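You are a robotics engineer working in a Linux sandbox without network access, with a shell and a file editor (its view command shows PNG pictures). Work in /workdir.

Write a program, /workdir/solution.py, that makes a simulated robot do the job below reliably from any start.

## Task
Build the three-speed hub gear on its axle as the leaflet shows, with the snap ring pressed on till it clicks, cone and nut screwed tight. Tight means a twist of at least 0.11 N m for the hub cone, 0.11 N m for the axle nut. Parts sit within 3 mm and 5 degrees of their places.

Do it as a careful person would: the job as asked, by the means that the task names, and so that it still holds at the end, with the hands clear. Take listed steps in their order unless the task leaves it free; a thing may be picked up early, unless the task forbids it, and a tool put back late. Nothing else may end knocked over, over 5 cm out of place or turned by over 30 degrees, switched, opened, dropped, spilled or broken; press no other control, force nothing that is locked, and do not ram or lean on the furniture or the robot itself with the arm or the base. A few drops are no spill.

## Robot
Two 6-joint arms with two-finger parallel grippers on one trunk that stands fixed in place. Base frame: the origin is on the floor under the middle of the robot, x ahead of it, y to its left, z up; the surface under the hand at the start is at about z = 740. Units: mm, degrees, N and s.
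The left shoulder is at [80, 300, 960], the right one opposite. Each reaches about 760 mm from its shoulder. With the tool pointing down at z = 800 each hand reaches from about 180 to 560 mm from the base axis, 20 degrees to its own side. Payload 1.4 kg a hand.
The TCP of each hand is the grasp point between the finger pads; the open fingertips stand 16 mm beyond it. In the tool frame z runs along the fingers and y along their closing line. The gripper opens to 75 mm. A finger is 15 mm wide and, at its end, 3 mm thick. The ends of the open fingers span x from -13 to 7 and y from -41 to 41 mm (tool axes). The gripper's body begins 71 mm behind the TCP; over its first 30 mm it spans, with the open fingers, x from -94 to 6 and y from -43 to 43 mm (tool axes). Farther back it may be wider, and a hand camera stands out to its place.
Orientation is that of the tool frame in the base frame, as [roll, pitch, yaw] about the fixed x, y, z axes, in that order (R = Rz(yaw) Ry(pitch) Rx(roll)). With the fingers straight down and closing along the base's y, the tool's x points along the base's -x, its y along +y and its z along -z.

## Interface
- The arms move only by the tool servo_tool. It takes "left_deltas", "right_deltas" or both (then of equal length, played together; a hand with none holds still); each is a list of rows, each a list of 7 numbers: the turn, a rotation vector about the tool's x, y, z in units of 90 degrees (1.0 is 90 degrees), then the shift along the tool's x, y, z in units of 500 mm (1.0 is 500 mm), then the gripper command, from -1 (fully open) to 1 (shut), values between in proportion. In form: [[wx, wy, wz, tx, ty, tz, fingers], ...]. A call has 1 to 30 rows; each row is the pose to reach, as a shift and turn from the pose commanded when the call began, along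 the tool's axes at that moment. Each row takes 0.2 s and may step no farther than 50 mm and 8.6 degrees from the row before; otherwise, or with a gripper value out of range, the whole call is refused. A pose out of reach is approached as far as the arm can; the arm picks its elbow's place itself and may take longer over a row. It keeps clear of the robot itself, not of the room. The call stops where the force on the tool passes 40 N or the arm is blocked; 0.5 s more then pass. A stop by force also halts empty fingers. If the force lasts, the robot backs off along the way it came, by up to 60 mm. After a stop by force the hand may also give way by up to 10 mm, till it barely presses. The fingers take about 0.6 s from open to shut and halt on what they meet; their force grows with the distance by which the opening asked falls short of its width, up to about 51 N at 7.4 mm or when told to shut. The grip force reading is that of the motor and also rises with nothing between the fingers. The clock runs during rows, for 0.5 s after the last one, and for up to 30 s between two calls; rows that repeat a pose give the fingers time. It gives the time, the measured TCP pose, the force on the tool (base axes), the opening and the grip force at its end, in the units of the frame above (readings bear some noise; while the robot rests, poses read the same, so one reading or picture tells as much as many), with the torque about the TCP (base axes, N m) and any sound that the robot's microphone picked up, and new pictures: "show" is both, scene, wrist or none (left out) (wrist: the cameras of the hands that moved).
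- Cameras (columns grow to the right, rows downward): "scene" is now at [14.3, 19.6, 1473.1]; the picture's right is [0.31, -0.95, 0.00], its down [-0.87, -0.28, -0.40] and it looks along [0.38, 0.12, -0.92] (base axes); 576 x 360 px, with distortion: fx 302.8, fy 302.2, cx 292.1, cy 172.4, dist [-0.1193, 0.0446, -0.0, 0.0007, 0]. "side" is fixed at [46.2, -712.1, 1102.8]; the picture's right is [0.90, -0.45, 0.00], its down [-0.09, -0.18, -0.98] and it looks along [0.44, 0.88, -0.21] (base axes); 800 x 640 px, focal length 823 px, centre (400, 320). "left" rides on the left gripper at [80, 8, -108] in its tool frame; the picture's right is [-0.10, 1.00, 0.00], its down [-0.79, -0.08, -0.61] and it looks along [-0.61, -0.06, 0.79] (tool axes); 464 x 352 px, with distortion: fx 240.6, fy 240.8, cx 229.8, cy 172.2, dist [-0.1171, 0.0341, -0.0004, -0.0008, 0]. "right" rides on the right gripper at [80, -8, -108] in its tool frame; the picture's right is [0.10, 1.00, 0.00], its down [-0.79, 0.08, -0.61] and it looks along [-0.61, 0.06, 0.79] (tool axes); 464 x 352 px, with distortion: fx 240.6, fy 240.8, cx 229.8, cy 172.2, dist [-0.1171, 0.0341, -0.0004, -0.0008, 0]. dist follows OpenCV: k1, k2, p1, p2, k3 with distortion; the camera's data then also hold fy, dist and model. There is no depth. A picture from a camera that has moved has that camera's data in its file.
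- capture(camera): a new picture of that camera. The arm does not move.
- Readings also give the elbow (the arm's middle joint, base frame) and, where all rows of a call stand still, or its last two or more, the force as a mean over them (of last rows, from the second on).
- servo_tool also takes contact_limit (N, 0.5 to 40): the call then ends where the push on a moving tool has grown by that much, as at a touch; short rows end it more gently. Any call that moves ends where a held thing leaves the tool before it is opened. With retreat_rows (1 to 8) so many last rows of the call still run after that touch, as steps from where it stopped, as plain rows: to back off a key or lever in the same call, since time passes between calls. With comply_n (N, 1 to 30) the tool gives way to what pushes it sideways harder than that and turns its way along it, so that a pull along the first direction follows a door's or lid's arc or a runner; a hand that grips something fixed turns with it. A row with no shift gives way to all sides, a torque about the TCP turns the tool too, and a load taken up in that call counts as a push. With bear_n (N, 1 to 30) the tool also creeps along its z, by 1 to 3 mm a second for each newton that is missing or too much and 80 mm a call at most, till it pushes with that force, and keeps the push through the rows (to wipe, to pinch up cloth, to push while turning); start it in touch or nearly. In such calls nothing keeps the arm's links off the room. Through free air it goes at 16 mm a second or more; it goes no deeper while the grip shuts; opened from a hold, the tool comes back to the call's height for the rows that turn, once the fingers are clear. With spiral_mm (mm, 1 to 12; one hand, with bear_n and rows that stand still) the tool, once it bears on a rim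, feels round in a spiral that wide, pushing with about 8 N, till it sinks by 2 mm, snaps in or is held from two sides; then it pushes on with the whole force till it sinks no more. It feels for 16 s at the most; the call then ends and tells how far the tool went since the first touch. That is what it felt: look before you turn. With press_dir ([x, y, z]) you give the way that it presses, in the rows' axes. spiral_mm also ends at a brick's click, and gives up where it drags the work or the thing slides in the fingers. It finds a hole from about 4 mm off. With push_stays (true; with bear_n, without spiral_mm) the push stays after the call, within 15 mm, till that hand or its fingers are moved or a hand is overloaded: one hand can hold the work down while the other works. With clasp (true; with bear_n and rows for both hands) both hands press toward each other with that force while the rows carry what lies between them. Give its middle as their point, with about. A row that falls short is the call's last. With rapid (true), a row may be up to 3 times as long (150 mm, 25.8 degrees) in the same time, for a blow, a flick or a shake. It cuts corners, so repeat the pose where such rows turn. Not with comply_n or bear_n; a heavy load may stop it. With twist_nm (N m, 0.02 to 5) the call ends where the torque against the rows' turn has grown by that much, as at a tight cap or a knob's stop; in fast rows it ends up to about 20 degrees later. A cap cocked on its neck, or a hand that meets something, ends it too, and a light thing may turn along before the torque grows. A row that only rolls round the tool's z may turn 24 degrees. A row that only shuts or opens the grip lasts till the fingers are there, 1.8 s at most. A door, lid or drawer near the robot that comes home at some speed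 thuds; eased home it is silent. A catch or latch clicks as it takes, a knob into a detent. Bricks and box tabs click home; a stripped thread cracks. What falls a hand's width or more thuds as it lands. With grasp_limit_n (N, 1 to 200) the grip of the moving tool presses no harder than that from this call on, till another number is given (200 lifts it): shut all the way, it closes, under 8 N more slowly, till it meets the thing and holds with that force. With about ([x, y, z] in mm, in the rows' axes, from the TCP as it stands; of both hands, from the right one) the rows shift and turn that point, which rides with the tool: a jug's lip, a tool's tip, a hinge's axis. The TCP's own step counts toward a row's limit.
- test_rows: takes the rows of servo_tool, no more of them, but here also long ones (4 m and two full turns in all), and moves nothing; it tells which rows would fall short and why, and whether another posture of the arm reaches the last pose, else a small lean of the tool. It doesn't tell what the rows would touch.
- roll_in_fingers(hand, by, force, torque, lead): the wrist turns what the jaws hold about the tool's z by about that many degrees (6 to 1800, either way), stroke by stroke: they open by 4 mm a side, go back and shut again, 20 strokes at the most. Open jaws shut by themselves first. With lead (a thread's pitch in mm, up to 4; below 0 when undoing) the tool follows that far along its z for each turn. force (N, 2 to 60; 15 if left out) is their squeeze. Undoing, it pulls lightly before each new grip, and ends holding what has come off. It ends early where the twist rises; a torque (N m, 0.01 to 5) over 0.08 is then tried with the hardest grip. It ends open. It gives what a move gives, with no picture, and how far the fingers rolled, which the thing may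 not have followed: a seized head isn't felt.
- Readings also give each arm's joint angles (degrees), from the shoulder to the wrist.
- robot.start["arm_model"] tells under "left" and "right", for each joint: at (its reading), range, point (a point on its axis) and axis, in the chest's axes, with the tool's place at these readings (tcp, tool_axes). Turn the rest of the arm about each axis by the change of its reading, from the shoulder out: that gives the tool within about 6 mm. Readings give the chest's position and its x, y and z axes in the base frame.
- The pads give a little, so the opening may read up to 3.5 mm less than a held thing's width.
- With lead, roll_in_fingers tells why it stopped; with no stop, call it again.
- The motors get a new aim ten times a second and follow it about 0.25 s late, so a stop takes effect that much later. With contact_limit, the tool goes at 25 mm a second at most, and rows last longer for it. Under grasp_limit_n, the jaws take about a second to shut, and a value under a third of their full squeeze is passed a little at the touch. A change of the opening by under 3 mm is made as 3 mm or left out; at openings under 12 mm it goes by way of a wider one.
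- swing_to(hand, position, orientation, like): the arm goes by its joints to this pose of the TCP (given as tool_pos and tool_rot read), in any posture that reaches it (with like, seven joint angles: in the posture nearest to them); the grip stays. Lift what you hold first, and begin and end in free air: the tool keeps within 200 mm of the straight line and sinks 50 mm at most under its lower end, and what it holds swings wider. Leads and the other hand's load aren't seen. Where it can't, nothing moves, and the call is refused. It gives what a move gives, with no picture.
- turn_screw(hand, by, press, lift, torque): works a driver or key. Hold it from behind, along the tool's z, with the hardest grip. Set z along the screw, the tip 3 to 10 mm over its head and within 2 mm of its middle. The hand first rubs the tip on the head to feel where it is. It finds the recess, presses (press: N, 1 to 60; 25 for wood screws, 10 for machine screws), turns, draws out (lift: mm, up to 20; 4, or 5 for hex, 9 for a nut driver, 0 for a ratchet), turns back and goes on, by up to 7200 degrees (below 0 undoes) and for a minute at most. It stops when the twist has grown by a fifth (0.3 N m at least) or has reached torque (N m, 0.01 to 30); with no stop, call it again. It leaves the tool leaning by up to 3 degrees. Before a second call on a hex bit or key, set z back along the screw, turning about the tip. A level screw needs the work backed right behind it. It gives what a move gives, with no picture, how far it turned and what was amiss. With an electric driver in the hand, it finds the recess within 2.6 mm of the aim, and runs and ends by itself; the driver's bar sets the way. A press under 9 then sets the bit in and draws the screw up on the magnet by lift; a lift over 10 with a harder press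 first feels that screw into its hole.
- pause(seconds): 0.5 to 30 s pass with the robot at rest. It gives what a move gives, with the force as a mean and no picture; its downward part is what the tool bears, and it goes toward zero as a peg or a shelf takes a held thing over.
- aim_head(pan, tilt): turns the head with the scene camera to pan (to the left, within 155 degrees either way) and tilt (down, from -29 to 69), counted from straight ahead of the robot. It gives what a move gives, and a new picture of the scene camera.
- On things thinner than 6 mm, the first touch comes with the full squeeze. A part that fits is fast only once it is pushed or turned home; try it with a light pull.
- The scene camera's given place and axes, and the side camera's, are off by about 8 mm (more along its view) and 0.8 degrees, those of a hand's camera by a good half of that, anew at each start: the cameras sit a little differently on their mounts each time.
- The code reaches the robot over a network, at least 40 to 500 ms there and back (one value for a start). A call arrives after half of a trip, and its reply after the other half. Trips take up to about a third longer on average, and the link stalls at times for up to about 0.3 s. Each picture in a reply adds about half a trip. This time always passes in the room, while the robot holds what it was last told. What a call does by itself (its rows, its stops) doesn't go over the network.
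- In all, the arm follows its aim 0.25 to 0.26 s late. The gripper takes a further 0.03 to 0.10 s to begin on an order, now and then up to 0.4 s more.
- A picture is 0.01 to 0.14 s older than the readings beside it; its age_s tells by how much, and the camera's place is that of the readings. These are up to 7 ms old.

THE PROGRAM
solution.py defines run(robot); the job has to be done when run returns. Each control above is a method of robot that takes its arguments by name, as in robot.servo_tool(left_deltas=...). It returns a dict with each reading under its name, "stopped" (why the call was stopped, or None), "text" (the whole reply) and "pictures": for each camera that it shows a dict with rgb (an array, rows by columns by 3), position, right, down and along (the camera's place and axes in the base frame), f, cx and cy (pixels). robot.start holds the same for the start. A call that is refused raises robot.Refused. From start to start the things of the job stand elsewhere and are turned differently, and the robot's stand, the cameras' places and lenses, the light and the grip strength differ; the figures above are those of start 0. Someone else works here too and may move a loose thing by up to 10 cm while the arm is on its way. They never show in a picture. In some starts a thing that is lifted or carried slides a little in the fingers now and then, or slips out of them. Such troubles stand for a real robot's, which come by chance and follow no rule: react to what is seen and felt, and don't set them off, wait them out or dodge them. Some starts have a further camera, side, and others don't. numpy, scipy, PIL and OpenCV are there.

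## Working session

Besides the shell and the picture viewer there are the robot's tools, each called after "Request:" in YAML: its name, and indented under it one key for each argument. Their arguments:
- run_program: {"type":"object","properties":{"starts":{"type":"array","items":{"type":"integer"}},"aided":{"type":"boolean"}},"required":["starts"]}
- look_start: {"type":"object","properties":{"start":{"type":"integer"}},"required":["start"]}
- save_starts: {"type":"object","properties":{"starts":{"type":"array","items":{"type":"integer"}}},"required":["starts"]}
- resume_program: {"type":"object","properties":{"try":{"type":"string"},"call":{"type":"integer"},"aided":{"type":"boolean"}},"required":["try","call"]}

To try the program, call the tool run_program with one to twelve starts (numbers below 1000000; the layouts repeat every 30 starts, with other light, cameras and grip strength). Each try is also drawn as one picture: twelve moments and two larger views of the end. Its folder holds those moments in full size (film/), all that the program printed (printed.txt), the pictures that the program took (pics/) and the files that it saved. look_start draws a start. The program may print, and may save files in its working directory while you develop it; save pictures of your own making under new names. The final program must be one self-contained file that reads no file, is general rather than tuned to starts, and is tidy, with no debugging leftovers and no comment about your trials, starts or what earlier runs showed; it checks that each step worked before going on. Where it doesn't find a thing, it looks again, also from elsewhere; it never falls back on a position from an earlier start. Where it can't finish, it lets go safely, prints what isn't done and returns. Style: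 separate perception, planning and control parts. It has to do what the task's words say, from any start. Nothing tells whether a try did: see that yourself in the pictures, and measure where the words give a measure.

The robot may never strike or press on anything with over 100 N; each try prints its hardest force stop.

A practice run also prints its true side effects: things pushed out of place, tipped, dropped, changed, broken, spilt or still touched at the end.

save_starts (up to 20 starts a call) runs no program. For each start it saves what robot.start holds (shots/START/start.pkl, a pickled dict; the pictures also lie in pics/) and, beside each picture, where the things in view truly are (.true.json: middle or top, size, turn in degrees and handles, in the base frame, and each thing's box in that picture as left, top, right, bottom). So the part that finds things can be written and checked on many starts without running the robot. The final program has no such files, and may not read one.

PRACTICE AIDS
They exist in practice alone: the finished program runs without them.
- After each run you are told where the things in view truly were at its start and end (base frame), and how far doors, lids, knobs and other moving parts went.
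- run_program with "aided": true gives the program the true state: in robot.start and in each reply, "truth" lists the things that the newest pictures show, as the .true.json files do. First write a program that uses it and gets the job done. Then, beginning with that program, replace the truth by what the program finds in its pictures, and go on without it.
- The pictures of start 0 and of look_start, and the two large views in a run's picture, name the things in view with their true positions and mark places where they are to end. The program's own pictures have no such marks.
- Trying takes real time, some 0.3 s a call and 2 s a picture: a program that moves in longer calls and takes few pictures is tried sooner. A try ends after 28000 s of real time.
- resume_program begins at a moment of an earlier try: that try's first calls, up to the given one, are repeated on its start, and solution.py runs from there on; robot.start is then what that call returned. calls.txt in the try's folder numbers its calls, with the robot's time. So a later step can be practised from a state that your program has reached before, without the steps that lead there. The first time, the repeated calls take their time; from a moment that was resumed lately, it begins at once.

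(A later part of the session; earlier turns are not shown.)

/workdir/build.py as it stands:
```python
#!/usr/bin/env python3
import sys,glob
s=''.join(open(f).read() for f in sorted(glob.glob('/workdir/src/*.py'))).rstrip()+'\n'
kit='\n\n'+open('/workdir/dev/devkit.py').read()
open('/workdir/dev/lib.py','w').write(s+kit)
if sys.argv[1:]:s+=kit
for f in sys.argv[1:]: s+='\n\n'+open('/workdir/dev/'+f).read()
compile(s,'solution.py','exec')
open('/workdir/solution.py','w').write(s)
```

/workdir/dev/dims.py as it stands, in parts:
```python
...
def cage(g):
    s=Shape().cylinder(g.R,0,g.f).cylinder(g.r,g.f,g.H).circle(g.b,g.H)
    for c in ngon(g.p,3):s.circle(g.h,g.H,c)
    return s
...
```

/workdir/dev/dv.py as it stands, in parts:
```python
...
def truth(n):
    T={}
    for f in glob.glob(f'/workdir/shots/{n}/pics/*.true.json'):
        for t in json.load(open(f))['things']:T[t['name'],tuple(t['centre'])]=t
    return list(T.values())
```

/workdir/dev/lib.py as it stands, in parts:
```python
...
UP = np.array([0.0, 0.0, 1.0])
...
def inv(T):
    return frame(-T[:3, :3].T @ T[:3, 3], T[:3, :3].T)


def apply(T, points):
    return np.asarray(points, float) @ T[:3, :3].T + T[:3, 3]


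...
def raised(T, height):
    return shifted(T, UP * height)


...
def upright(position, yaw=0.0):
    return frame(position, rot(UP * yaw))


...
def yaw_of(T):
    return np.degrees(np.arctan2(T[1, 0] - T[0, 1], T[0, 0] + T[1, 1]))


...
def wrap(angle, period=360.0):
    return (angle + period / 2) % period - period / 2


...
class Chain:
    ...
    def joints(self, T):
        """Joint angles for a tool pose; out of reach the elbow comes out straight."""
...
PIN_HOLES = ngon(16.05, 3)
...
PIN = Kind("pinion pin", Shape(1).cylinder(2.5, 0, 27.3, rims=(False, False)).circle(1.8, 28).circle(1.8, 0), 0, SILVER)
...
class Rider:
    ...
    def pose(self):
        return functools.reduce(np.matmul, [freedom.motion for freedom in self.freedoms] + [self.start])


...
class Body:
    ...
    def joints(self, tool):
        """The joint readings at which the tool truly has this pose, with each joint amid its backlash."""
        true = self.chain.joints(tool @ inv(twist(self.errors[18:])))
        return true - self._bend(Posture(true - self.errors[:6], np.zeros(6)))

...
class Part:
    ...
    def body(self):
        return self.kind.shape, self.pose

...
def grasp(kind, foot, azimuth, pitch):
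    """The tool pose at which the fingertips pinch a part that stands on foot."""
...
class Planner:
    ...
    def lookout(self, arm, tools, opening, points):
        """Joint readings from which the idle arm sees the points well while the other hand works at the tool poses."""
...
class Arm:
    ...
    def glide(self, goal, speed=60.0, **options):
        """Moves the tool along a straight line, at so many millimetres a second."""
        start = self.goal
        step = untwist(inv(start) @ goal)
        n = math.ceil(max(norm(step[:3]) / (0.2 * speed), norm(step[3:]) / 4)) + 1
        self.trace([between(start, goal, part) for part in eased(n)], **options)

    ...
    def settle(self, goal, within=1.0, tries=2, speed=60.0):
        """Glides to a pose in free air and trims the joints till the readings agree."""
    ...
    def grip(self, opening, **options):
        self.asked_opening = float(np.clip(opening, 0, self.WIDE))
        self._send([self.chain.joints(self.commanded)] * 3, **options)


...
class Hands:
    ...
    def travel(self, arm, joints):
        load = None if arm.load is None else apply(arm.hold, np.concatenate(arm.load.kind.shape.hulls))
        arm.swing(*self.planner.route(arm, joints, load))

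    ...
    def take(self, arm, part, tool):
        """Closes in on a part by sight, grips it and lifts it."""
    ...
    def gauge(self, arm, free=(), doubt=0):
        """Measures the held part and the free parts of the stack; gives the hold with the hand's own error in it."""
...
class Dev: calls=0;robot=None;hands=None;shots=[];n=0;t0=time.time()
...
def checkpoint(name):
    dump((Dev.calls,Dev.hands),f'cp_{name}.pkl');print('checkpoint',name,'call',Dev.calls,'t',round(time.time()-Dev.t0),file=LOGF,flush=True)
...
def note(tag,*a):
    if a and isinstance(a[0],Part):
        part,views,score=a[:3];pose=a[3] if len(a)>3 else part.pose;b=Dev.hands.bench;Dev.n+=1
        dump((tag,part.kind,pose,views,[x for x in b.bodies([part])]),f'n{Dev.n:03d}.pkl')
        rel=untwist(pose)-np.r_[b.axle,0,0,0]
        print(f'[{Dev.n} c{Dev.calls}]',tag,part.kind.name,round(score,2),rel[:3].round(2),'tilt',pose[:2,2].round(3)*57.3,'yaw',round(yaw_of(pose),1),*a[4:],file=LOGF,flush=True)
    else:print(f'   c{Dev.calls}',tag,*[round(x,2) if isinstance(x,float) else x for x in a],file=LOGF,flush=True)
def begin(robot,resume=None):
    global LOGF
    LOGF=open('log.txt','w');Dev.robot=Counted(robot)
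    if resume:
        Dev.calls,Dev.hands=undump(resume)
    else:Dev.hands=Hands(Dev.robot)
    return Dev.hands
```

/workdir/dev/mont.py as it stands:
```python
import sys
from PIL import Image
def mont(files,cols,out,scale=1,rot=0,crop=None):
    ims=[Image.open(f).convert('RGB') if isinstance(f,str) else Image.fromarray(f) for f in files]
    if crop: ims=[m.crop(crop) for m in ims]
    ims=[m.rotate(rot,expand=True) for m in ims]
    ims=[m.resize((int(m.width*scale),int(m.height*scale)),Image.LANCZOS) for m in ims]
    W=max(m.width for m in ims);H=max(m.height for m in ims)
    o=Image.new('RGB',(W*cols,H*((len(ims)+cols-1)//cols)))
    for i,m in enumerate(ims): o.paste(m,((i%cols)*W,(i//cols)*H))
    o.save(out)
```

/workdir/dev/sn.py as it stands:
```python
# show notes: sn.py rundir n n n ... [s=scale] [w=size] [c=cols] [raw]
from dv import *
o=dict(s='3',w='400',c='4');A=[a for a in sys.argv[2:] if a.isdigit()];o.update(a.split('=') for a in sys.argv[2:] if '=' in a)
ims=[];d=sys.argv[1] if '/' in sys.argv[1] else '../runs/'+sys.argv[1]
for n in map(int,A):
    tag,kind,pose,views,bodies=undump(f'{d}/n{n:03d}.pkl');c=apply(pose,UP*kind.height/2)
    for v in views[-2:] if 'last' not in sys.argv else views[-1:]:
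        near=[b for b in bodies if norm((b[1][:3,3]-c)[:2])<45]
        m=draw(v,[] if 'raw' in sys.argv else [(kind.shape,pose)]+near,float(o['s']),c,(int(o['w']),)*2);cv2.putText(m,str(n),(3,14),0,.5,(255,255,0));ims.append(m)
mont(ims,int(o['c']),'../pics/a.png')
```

```bash
cd /workdir && ls pics start0/pics runs && cat runs/023_start0/log.txt | tail -30 && ls runs/023_start0
```

```text
pics:
a.png
m_scene.png
m_side.png

runs:
003_start0
004_start4
005_start4
006_start22
007_start22
008_start10
008_start22
008_start3
009_start26
010_start26
011_start0
011_start8
012_start0
013_start0
014_start0
014_start20
014_start25
014_start26
014_start28
014_start3
014_start7
014_start8
015_start0
016_start0
017_start0
018_start0
019_start0
020_start0
021_start0
022_start0
023_start0

start0/pics:
000_left.json
000_left.png
000_right.json
000_right.png
000_scene.json
000_scene.png
000_side.json
000_side.png
checkpoint seen call 82 t 56
   c82 errors [ 0.    0.05  0.11  0.78  0.56  0.4  -0.09 -0.05 -0.06 -0.08 -0.12 -0.02]
   c82 errors [ 0.    0.06  0.08  0.44  0.67  0.4  -0.1  -0.09  0.07 -0.05 -0.08  0.  ]
[1 c89] locate planet cage 0.72 [-88.26  55.11  -0.92] tilt [-0.23  0.17] yaw 10.9
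[2 c94] locate planet cage 0.76 [-88.12  54.99  -0.79] tilt [-0.17  0.23] yaw 10.8
   c98 gripped 46.7 47.2
[3 c101] held planet cage 0.48 [-93.09  58.55  39.39] tilt [ 2.52 -1.89] yaw 10.8 [ 1.46 -1.45  0.81  1.43  0.74  0.06]
[4 c108] gauge planet cage 0.39 [  2.69  -1.97 157.97] tilt [ 0.23 -0.11] yaw 10.7
[5 c115] gauge planet cage 0.54 [ -3.99   2.07 159.29] tilt [-0.06  1.78] yaw 10.8
[6 c122] gauge planet cage 0.63 [ 1.22  1.14 74.6 ] tilt [-0.52 -0.92] yaw 10.5
[7 c127] gauge planet cage 0.64 [-0.07 -0.24 42.6 ] tilt [-0.34  0.17] yaw 10.8
checkpoint cage call 129 t 85
   c130 prior [ -76.68 -116.63   10.  ]
[8 c138] locate pinion pin 0.74 [ -81.59 -111.86   11.88] tilt [0.   0.06] yaw 1.2
[9 c142] locate pinion pin 0.77 [ -80.97 -112.14   12.35] tilt [0.06 0.17] yaw 1.1
   c146 gripped 3.9 5
[10 c149] held pinion pin 0.5 [ -79.99 -113.68   57.87] tilt [-0.23 -0.06] yaw 1.2 [ 0.93 -0.71 -0.64  0.17 -0.15 -0.01]
checkpoint pintaken call 149 t 94
[11 c156] refit planet cage 0.75 [-0.05 -0.23 42.53] tilt [-0.23  0.11] yaw 11.5
[12 c156] gauge pinion pin 0.45 [-11.07  11.25  93.21] tilt [0.17 0.  ] yaw -1.4
   c156 seat [-10.71  11.8   47.51] hold [17.6  -0.16 31.12]
[13 c162] refit planet cage 0.75 [-0.02 -0.24 42.46] tilt [-0.17  0.11] yaw 11.7
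[14 c162] gauge pinion pin 0.3 [-10.44  12.13  75.19] tilt [-0.34  0.06] yaw -1.8
   c162 seat [-10.7   11.76  47.51] hold [17.09 -0.21 31.32]
[15 c167] refit planet cage 0.77 [-0.03 -0.23 42.41] tilt [-0.11  0.11] yaw 11.4
[16 c167] gauge pinion pin 0.45 [-10.07  12.66  65.18] tilt [-0.06 -0.86] yaw -1.8
   c167 seat [-10.66  11.82  47.51] hold [17.25  0.08 31.28]
[17 c172] refit planet cage 0.75 [-0.02 -0.22 42.36] tilt [-0.11  0.06] yaw 11.3
[18 c172] gauge pinion pin 0.58 [-11.1   11.52  66.19] tilt [-0.11 -0.46] yaw -1.6
checkpoint pinover call 172 t 106
calls.txt
cp_cage.pkl
cp_pinover.pkl
cp_pintaken.pkl
cp_seen.pkl
film
film.png
log.txt
n001.pkl
n002.pkl
n003.pkl
n004.pkl
n005.pkl
n006.pkl
n007.pkl
n008.pkl
n009.pkl
n010.pkl
n011.pkl
n012.pkl
n013.pkl
n014.pkl
n015.pkl
n016.pkl
n017.pkl
n018.pkl
pics
printed.txt
solution.py
```

View /workdir/start0/pics/000_scene.png

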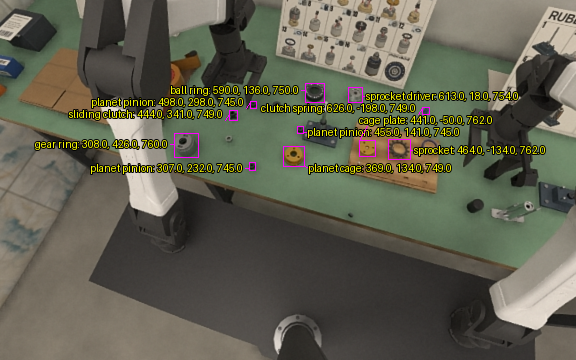

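```bash
cd /workdir && cat > dev/x2.py <<'EOF'
def run(robot):
    h=begin(robot,'/workdir/runs/023_start0/cp_cage.pkl');b=h.bench;arm=h.arms[0];cage=b.built[0];arm.grip(20)
    part=b.on_tray[0];k=min(range(3),key=lambda k:abs(wrap(yaw_of(cage.pose)+120*k-150)));seat=upright(apply(cage.pose,np.r_[PIN_HOLES[k],5]))
    way=h.planner.way(part,seat,0,45,[44]);note('prior',part.pose[:3,3]-b.axle,way.arm.side);arm=way.arm
    h.take(arm,part,way.pick);b.on_tray.remove(part);checkpoint("pintaken")
    tool=grasp(PIN,seat[:3,3],yaw_of(cage.pose)+120*k-180,44);seat=upright(seat[:3,3],yaw_of(tool@arm.hold))
    h.travel(arm,arm.body.joints(raised(seat,111)@inv(arm.hold)));arm.glide(raised(seat,45)@inv(arm.hold))
    q=h.planner.lookout(arm.other,[raised(tool,z) for z in(45,0)],5,np.array([b.axle+UP*z for z in(30,60,100)]))
    h.travel(arm.other,q)
    for z,d in((28,7),(17,0)):
        hold=h.gauge(arm,[cage],d);seat[:2,3]=apply(cage.pose,np.r_[PIN_HOLES[k],5])[:2];note('seat',seat[:3,3]-b.axle,'hold',arm.hold[:3,3]);arm.settle(raised(seat,z)@inv(hold),.7,1,20)
    hold=h.gauge(arm,[cage]);Dev.hands.x=(seat,hold);checkpoint('pinover')
    arm.glide(raised(seat,15)@inv(hold),10)
    for z in (9,4,0,-2):
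        arm.glide(raised(seat,z)@inv(hold),8);note('at',z,(arm.tool@hold)[:3,3]-seat[:3,3],arm.reply['left_wrist_force'])
        h.gauge(arm,[cage])
EOF
./build.py x2.py
```

```text
(no output)
```

Request:
resume_program:
  try: "023_start0"
  call: 129

```text
start 0: the program ran to its end; ended at 284 s after 62 calls; force stops 0; side effects: hub pin0 is still touched; picture: runs/024_start0/film.png
truly, at the start (base frame, mm): planet cage middle [369.0, 134.0, 749.0], turned -79.0 degrees; pinion pin middle [384.0, -37.0, 764.0], turned -88.0 degrees; planet pinion middle [455.0, 141.0, 745.0], turned 22.0 degrees; pinion pin middle [385.0, -77.0, 764.0], turned -88.0 degrees; planet pinion middle [498.0, 298.0, 745.0], turned 144.0 degrees; pinion pin middle [387.0, -117.0, 764.0], turned -88.0 degrees; planet pinion middle [307.0, 232.0, 745.0], turned 96.0 degrees; cage plate middle [441.0, -50.0, 762.0], turned -48.0 degrees; sliding clutch middle [444.0, 341.0, 749.0], turned 67.0 degrees; gear ring middle [308.0, 426.0, 760.0], turned -89.0 degrees; clutch spring middle [626.0, -198.0, 749.0], turned -124.0 degrees; pawl middle [251.0, -50.0, 747.0], turned -121.0 degrees; pawl middle [488.0, 14.0, 742.0], turned 155.0 degrees; ball ring middle [590.0, 136.0, 750.0], turned -142.0 degrees; sprocket driver middle [613.0, 18.0, 754.0], turned 65.0 degrees; sprocket middle [464.0, -134.0, 762.0], turned -78.0 degrees
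truly, at the end (base frame, mm): planet cage middle [458.0, 80.0, 791.0], turned -78.0 degrees; pinion pin middle [448.0, 91.0, 804.0], turned -91.0 degrees; planet pinion middle [455.0, 141.0, 745.0], turned 22.0 degrees; pinion pin middle [385.0, -77.0, 764.0], turned -88.0 degrees; planet pinion middle [498.0, 298.0, 745.0], turned 144.0 degrees; pinion pin middle [387.0, -117.0, 764.0], turned -88.0 degrees; planet pinion middle [307.0, 232.0, 745.0], turned 96.0 degrees; cage plate middle [441.0, -50.0, 762.0], turned -48.0 degrees; sliding clutch middle [444.0, 341.0, 749.0], turned 67.0 degrees; gear ring middle [308.0, 426.0, 760.0], turned -89.0 degrees; clutch spring middle [626.0, -198.0, 749.0], turned -124.0 degrees; pawl middle [251.0, -50.0, 747.0], turned -121.0 degrees; pawl middle [488.0, 14.0, 742.0], turned 155.0 degrees; ball ring middle [590.0, 136.0, 750.0], turned -142.0 degrees; sprocket driver middle [613.0, 18.0, 754.0], turned 65.0 degrees; sprocket middle [464.0, -134.0, 762.0], turned -78.0 degrees
```

```bash
cd /workdir && cat runs/024_start0/log.txt && cd dev && rm -f ../pics/a.png && python3 sn.py 024_start0 9 11 13 17 s=4 w=380 c=4
```

```text
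   c130 prior [ -76.68 -116.63   10.  ] left
[1 c139] locate pinion pin 0.76 [ -77.28 -115.88   10.23] tilt [0.11 0.17] yaw 1.2
[2 c144] locate pinion pin 0.79 [ -76.92 -116.16   10.82] tilt [0.23 0.4 ] yaw 1.1
   c148 gripped 3.9 5
[3 c151] held pinion pin 0.77 [ -78.   -116.27   55.43] tilt [-0.17  0.52] yaw 1.3 [ 0.91 -1.01  0.36 -0.24 -0.31 -0.01]
checkpoint pintaken call 151 t 62
[4 c158] gauge planet cage 0.74 [-0.06  0.01 41.41] tilt [0.06 0.  ] yaw 11.2
[5 c158] gauge pinion pin 0.83 [-11.69  11.84  91.05] tilt [ 0.17 -0.57] yaw -1.5 [-0.35 -0.58  0.29  0.11 -0.17 -0.17] [-0.24 -0.14 -1.43 -0.42 -0.21  0.18]
   c158 seat [-10.63  12.08  47.51] hold [15.61  0.08 31.51]
[6 c164] gauge planet cage 0.74 [-0.09 -0.09 41.4 ] tilt [0.06 0.06] yaw 11.2
[7 c164] gauge pinion pin 0.74 [-11.84  12.54  74.12] tilt [ 0.8 -0.4] yaw -1.4 [-0.04 -0.03  0.07  0.2  -0.17 -0.13] [-0.33  0.23 -1.85 -0.43 -0.28  0.28]
   c164 seat [-10.66  11.99  47.51] hold [15.74 -0.08 31.75]
[8 c170] gauge planet cage 0.73 [-0.14 -0.11 41.42] tilt [0.11 0.06] yaw 11.1
[9 c170] gauge pinion pin 0.7 [-10.81  11.89  63.58] tilt [-0.17  0.23] yaw -1.6 [-0.25 -0.42 -0.29  0.25 -0.13 -0.2 ] [-0.43  0.08 -1.88 -0.4  -0.26  0.31]
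checkpoint pinover call 170 t 73
   c172 at 9 [-0.54  0.3  10.22] [0.2, -0.4, 2.1]
[10 c176] gauge planet cage 0.74 [-0.08 -0.15 41.51] tilt [-0.  0.] yaw 10.9
[11 c176] gauge pinion pin 0.71 [-10.39  12.41  58.32] tilt [-0.11  0.  ] yaw -1.7 [ 0.03 -0.23  0.48  0.23 -0.12 -0.06] [-0.46 -0.05 -1.75 -0.37 -0.32  0.29]
   c177 at 4 [-0.24  0.56  4.67] [-0.1, 0.5, 2.3]
[12 c181] gauge planet cage 0.74 [-0.14 -0.07 41.58] tilt [ 0.23 -0.23] yaw 10.5
[13 c181] gauge pinion pin 0.66 [-10.78  12.57  52.56] tilt [ 0.17 -0.17] yaw -1.6 [-0.4  -0.21  0.24  0.26  0.02 -0.1 ] [-0.59 -0.24 -1.74 -0.39 -0.29  0.27]
   c182 at 0 [0.46 0.07 1.5 ] [-1.2, 0.1, 4.2]
[14 c186] gauge planet cage 0.72 [-0.02 -0.21 41.45] tilt [ 0.29 -0.  ] yaw 10.8
[15 c186] gauge pinion pin 0.58 [-9.92 12.16 49.79] tilt [ 0.06 -0.4 ] yaw -1.7 [-0.31 -0.02  0.65  0.16 -0.18 -0.07] [-0.57 -0.08 -2.   -0.4  -0.28  0.29]
   c187 at -2 [ 1.91 -1.11  0.86] [-5.5, 2.4, 9.3]
[16 c191] gauge planet cage 0.7 [ 0.31 -0.35 41.46] tilt [ 0.29 -0.  ] yaw 11.1
[17 c191] gauge pinion pin 0.55 [-7.25  8.97 49.71] tilt [-0.4   0.06] yaw -1.8 [-0.52 -0.59  0.88  0.11 -0.21 -0.19] [-0.61  0.01 -2.03 -0.41 -0.31  0.27]
```

View /workdir/pics/a.png

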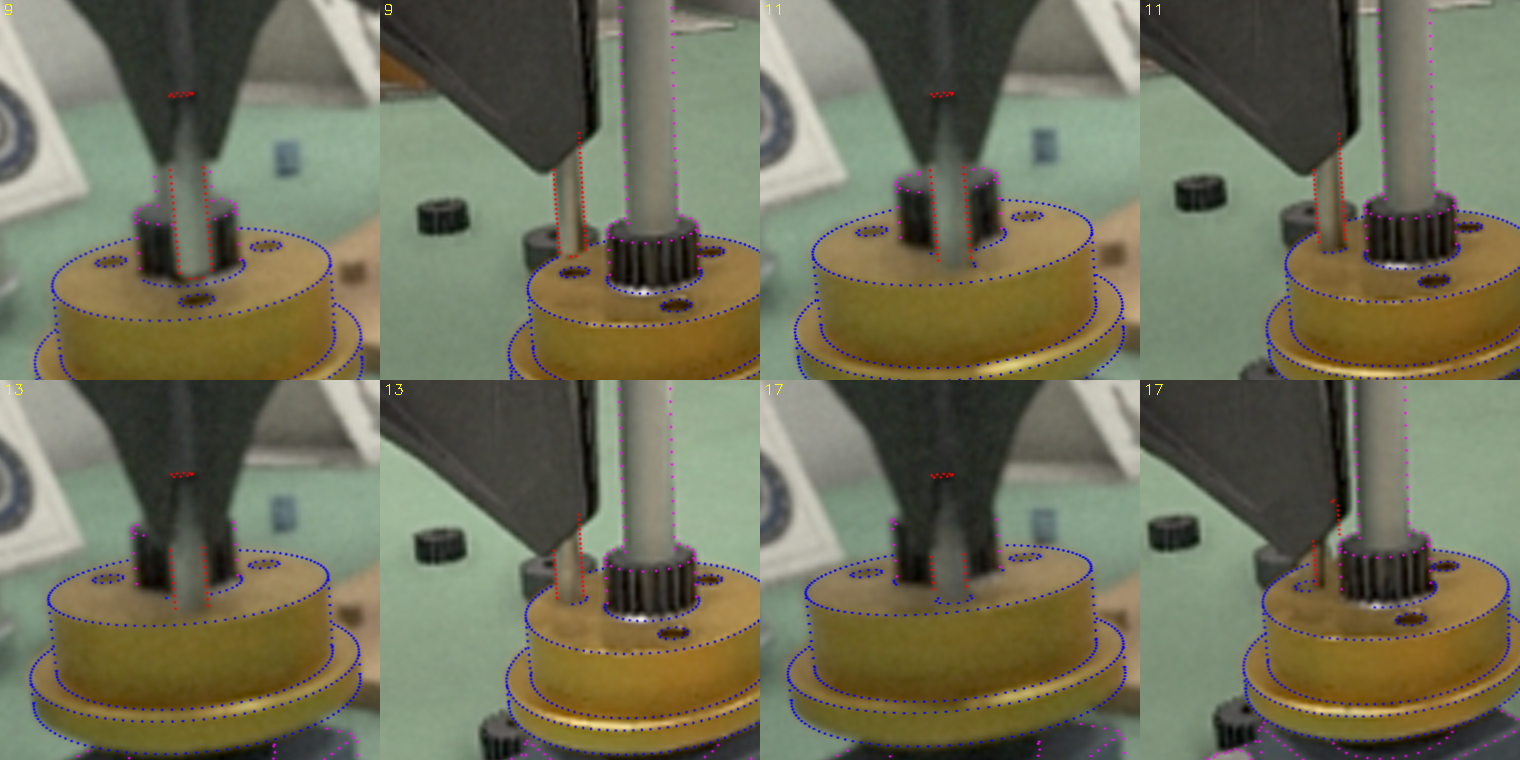

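```bash
cd /workdir
cd dev && python3 - <<'EOF'
from dv import *
for n in range(30):
    T=truth(n);d={}
    for t in T:d.setdefault(t['name'],[]).append(t)
    g=lambda k:d[k][0] if k in d else None
    if n==0:print(T[0])
    p,s,q=g('pinion pin'),g('sprocket'),g('cage plate')
    key=[k for k in T[0] if 'turn' in k][0]
    print(n,*(round(wrap(x[key]-p[key])) if x and p else None for x in(s,q)),end=' | ')
EOF
ls ../runs/003_start0/pics ../runs/004_start4/pics | head -40; ls ../runs/004_start4 ../runs/005_start4 | head -60
```

```text
{'name': 'planet cage', 'centre': [369.0, 134.0, 749.0], 'size': [56.0, 56.0, 18.0], 'yaw': -79.0, 'tilt': 0, 'foot_top_z': [740.0, 758.0], 'box': [36, 42, 101, 103]}
../runs/003_start0/pics:
000_left.json
000_left.png
000_right.json
000_right.png
000_scene.json
000_scene.png
000_side.json
000_side.png
003_left.json
003_left.png
004_left.json
004_left.png
006_left.json
006_left.png
007_left.json
007_left.png
008_left.json
008_left.png
009_left.json
009_left.png
011_left.json
011_left.png
012_left.json
012_left.png
013_left.json
013_left.png
014_left.json
014_left.png
016_left.json
016_left.png
017_left.json
017_left.png

../runs/004_start4/pics:
000_left.json
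000_left.png
000_right.json
000_right.png
000_scene.json
../runs/004_start4:
calls.txt
film
film.png
pics
printed.txt
solution.py

../runs/005_start4:
calls.txt
film
film.png
pics
printed.txt
solution.py
v_ballring_42.pkl
v_cage_-8.pkl
v_cage_42.pkl
v_clutch_-8.pkl
v_clutch_42.pkl
v_cone_-8.pkl
v_cone_42.pkl
v_driver_20.pkl
v_gear_-8.pkl
v_gear_42.pkl
v_nut_42.pkl
v_pawl_-8.pkl
v_pawl_42.pkl
v_pin_-8.pkl
v_pin_42.pkl
v_pinion_-8.pkl
v_pinion_42.pkl
v_plate_-8.pkl
v_plate_42.pkl
v_race_-8.pkl
v_race_42.pkl
v_slots_-8.pkl
v_slots_42.pkl
v_snap_-8.pkl
v_snap_42.pkl
v_sprocket_-8.pkl
v_sprocket_42.pklTraceback (most recent call last):
  File "<stdin>", line 8, in <module>
IndexError: list index out of range
```

```bash
cd /workdir/dev && python3 - <<'EOF'
from dv import *
for n in range(40):
    T=truth(n);d={}
    for t in T:d.setdefault(t['name'],[]).append(t)
    g=lambda k:d[k][0] if k in d else None
    p,s,q=g('pinion pin'),g('sprocket'),g('cage plate')
    print(n,*(round(wrap(x['yaw']-p['yaw'])) if x and p else None for x in(s,q)),end=' | ')
EOF
cd /workdir; python3 - <<'EOF'
import cv2,glob,numpy as np
f=sorted(glob.glob('runs/003_start0/pics/*_left.png'))+sorted(glob.glob('runs/003_start0/pics/*_right.png'))
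print(len(f))
ims=[cv2.putText(cv2.resize(cv2.imread(x),(232,176))[::-1,::-1].copy(),x[-13:-4],(3,14),0,.5,(0,255,255)) for x in f]
ims+=[ims[0]*0]*(-len(ims)%6)
cv2.imwrite('pics/a.png',np.vstack([np.hstack(ims[i:i+6]) for i in range(0,len(ims),6)]))
EOF
```

```text
0 10 40 | 1 10 40 | 2 10 40 | 3 10 40 | 4 10 40 | 5 10 40 | 6 10 40 | 7 10 40 | 8 10 40 | 9 10 40 | 10 10 40 | 11 10 40 | 12 10 40 | 13 10 40 | 14 10 40 | 15 10 40 | 16 10 40 | 17 10 40 | 18 10 40 | 19 10 40 | 20 10 40 | 21 10 40 | 22 10 40 | 23 10 40 | 24 10 40 | 25 10 40 | 26 10 40 | 27 10 40 | 28 10 40 | 29 10 40 | 30 10 40 | 31 10 40 | 32 10 40 | 33 10 40 | 34 10 40 | 35 10 40 | 36 10 40 | 37 10 40 | 38 10 40 | 39 10 40 | 14
```

View /workdir/pics/a.png

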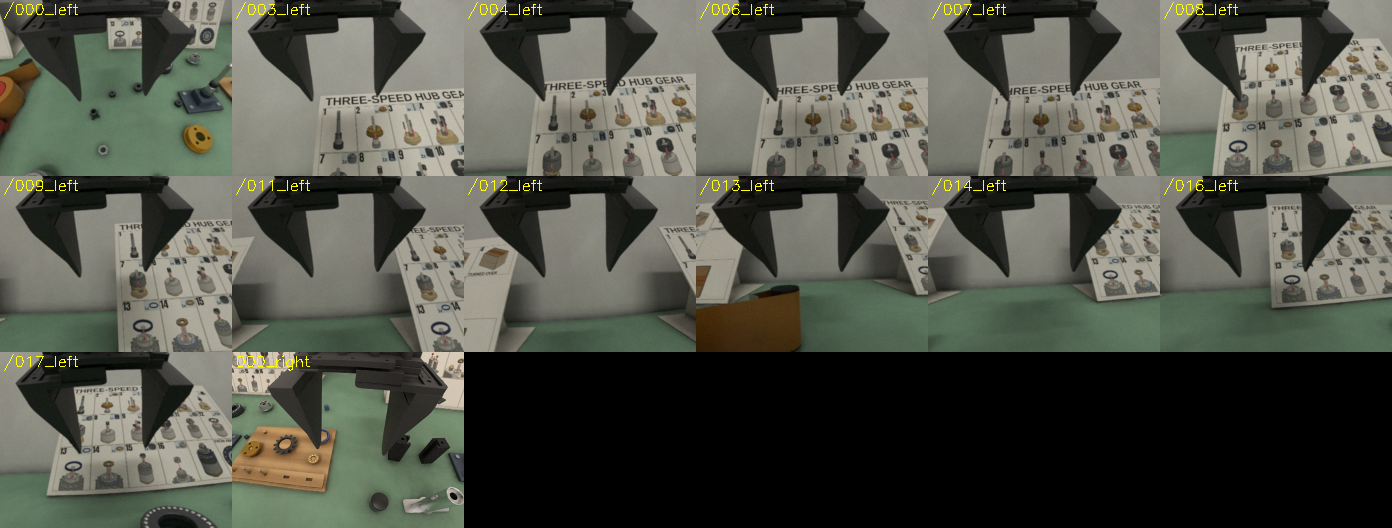

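```bash
cd /workdir; python3 - <<'EOF'
import cv2,glob,numpy as np
f=sorted(glob.glob('runs/004_start4/pics/*_left.png'))+sorted(glob.glob('runs/004_start4/pics/*_right.png'))
print(len(f))
ims=[cv2.putText(cv2.resize(cv2.imread(x),(232,176))[::-1,::-1].copy(),x[-13:-4],(3,14),0,.5,(0,255,255)) for x in f]
ims+=[ims[0]*0]*(-len(ims)%6)
cv2.imwrite('pics/a.png',np.vstack([np.hstack(ims[i:i+6]) for i in range(0,len(ims),6)]))
EOF
```

```text
14
```

View /workdir/pics/a.png

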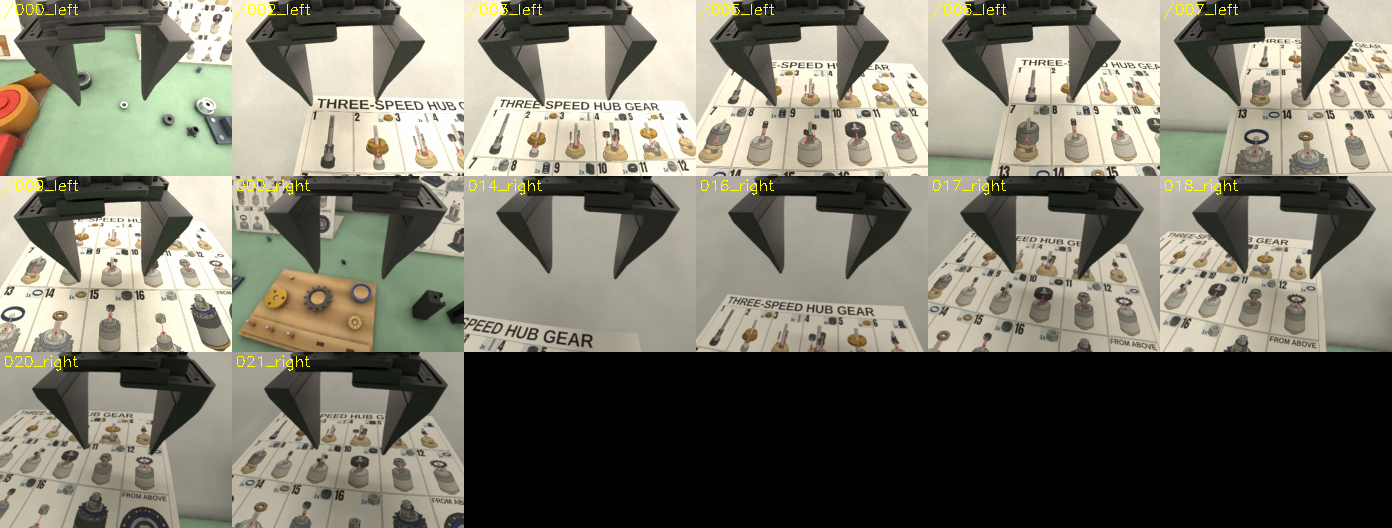

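```bash
cd /workdir; rm -f pics/a.png; python3 - <<'EOF'
import cv2,glob,numpy as np
f=['005_left','007_left','009_left','017_right']
ims=[cv2.resize(cv2.imread(f'runs/004_start4/pics/{x}.png')[::-1,::-1][110:].copy(),None,fx=1.9,fy=1.9,interpolation=cv2.INTER_CUBIC) for x in f]
cv2.imwrite('pics/a.png',np.vstack([np.hstack(ims[i:i+2]) for i in range(0,len(ims),2)]))
EOF
```

```text
(no output)
```

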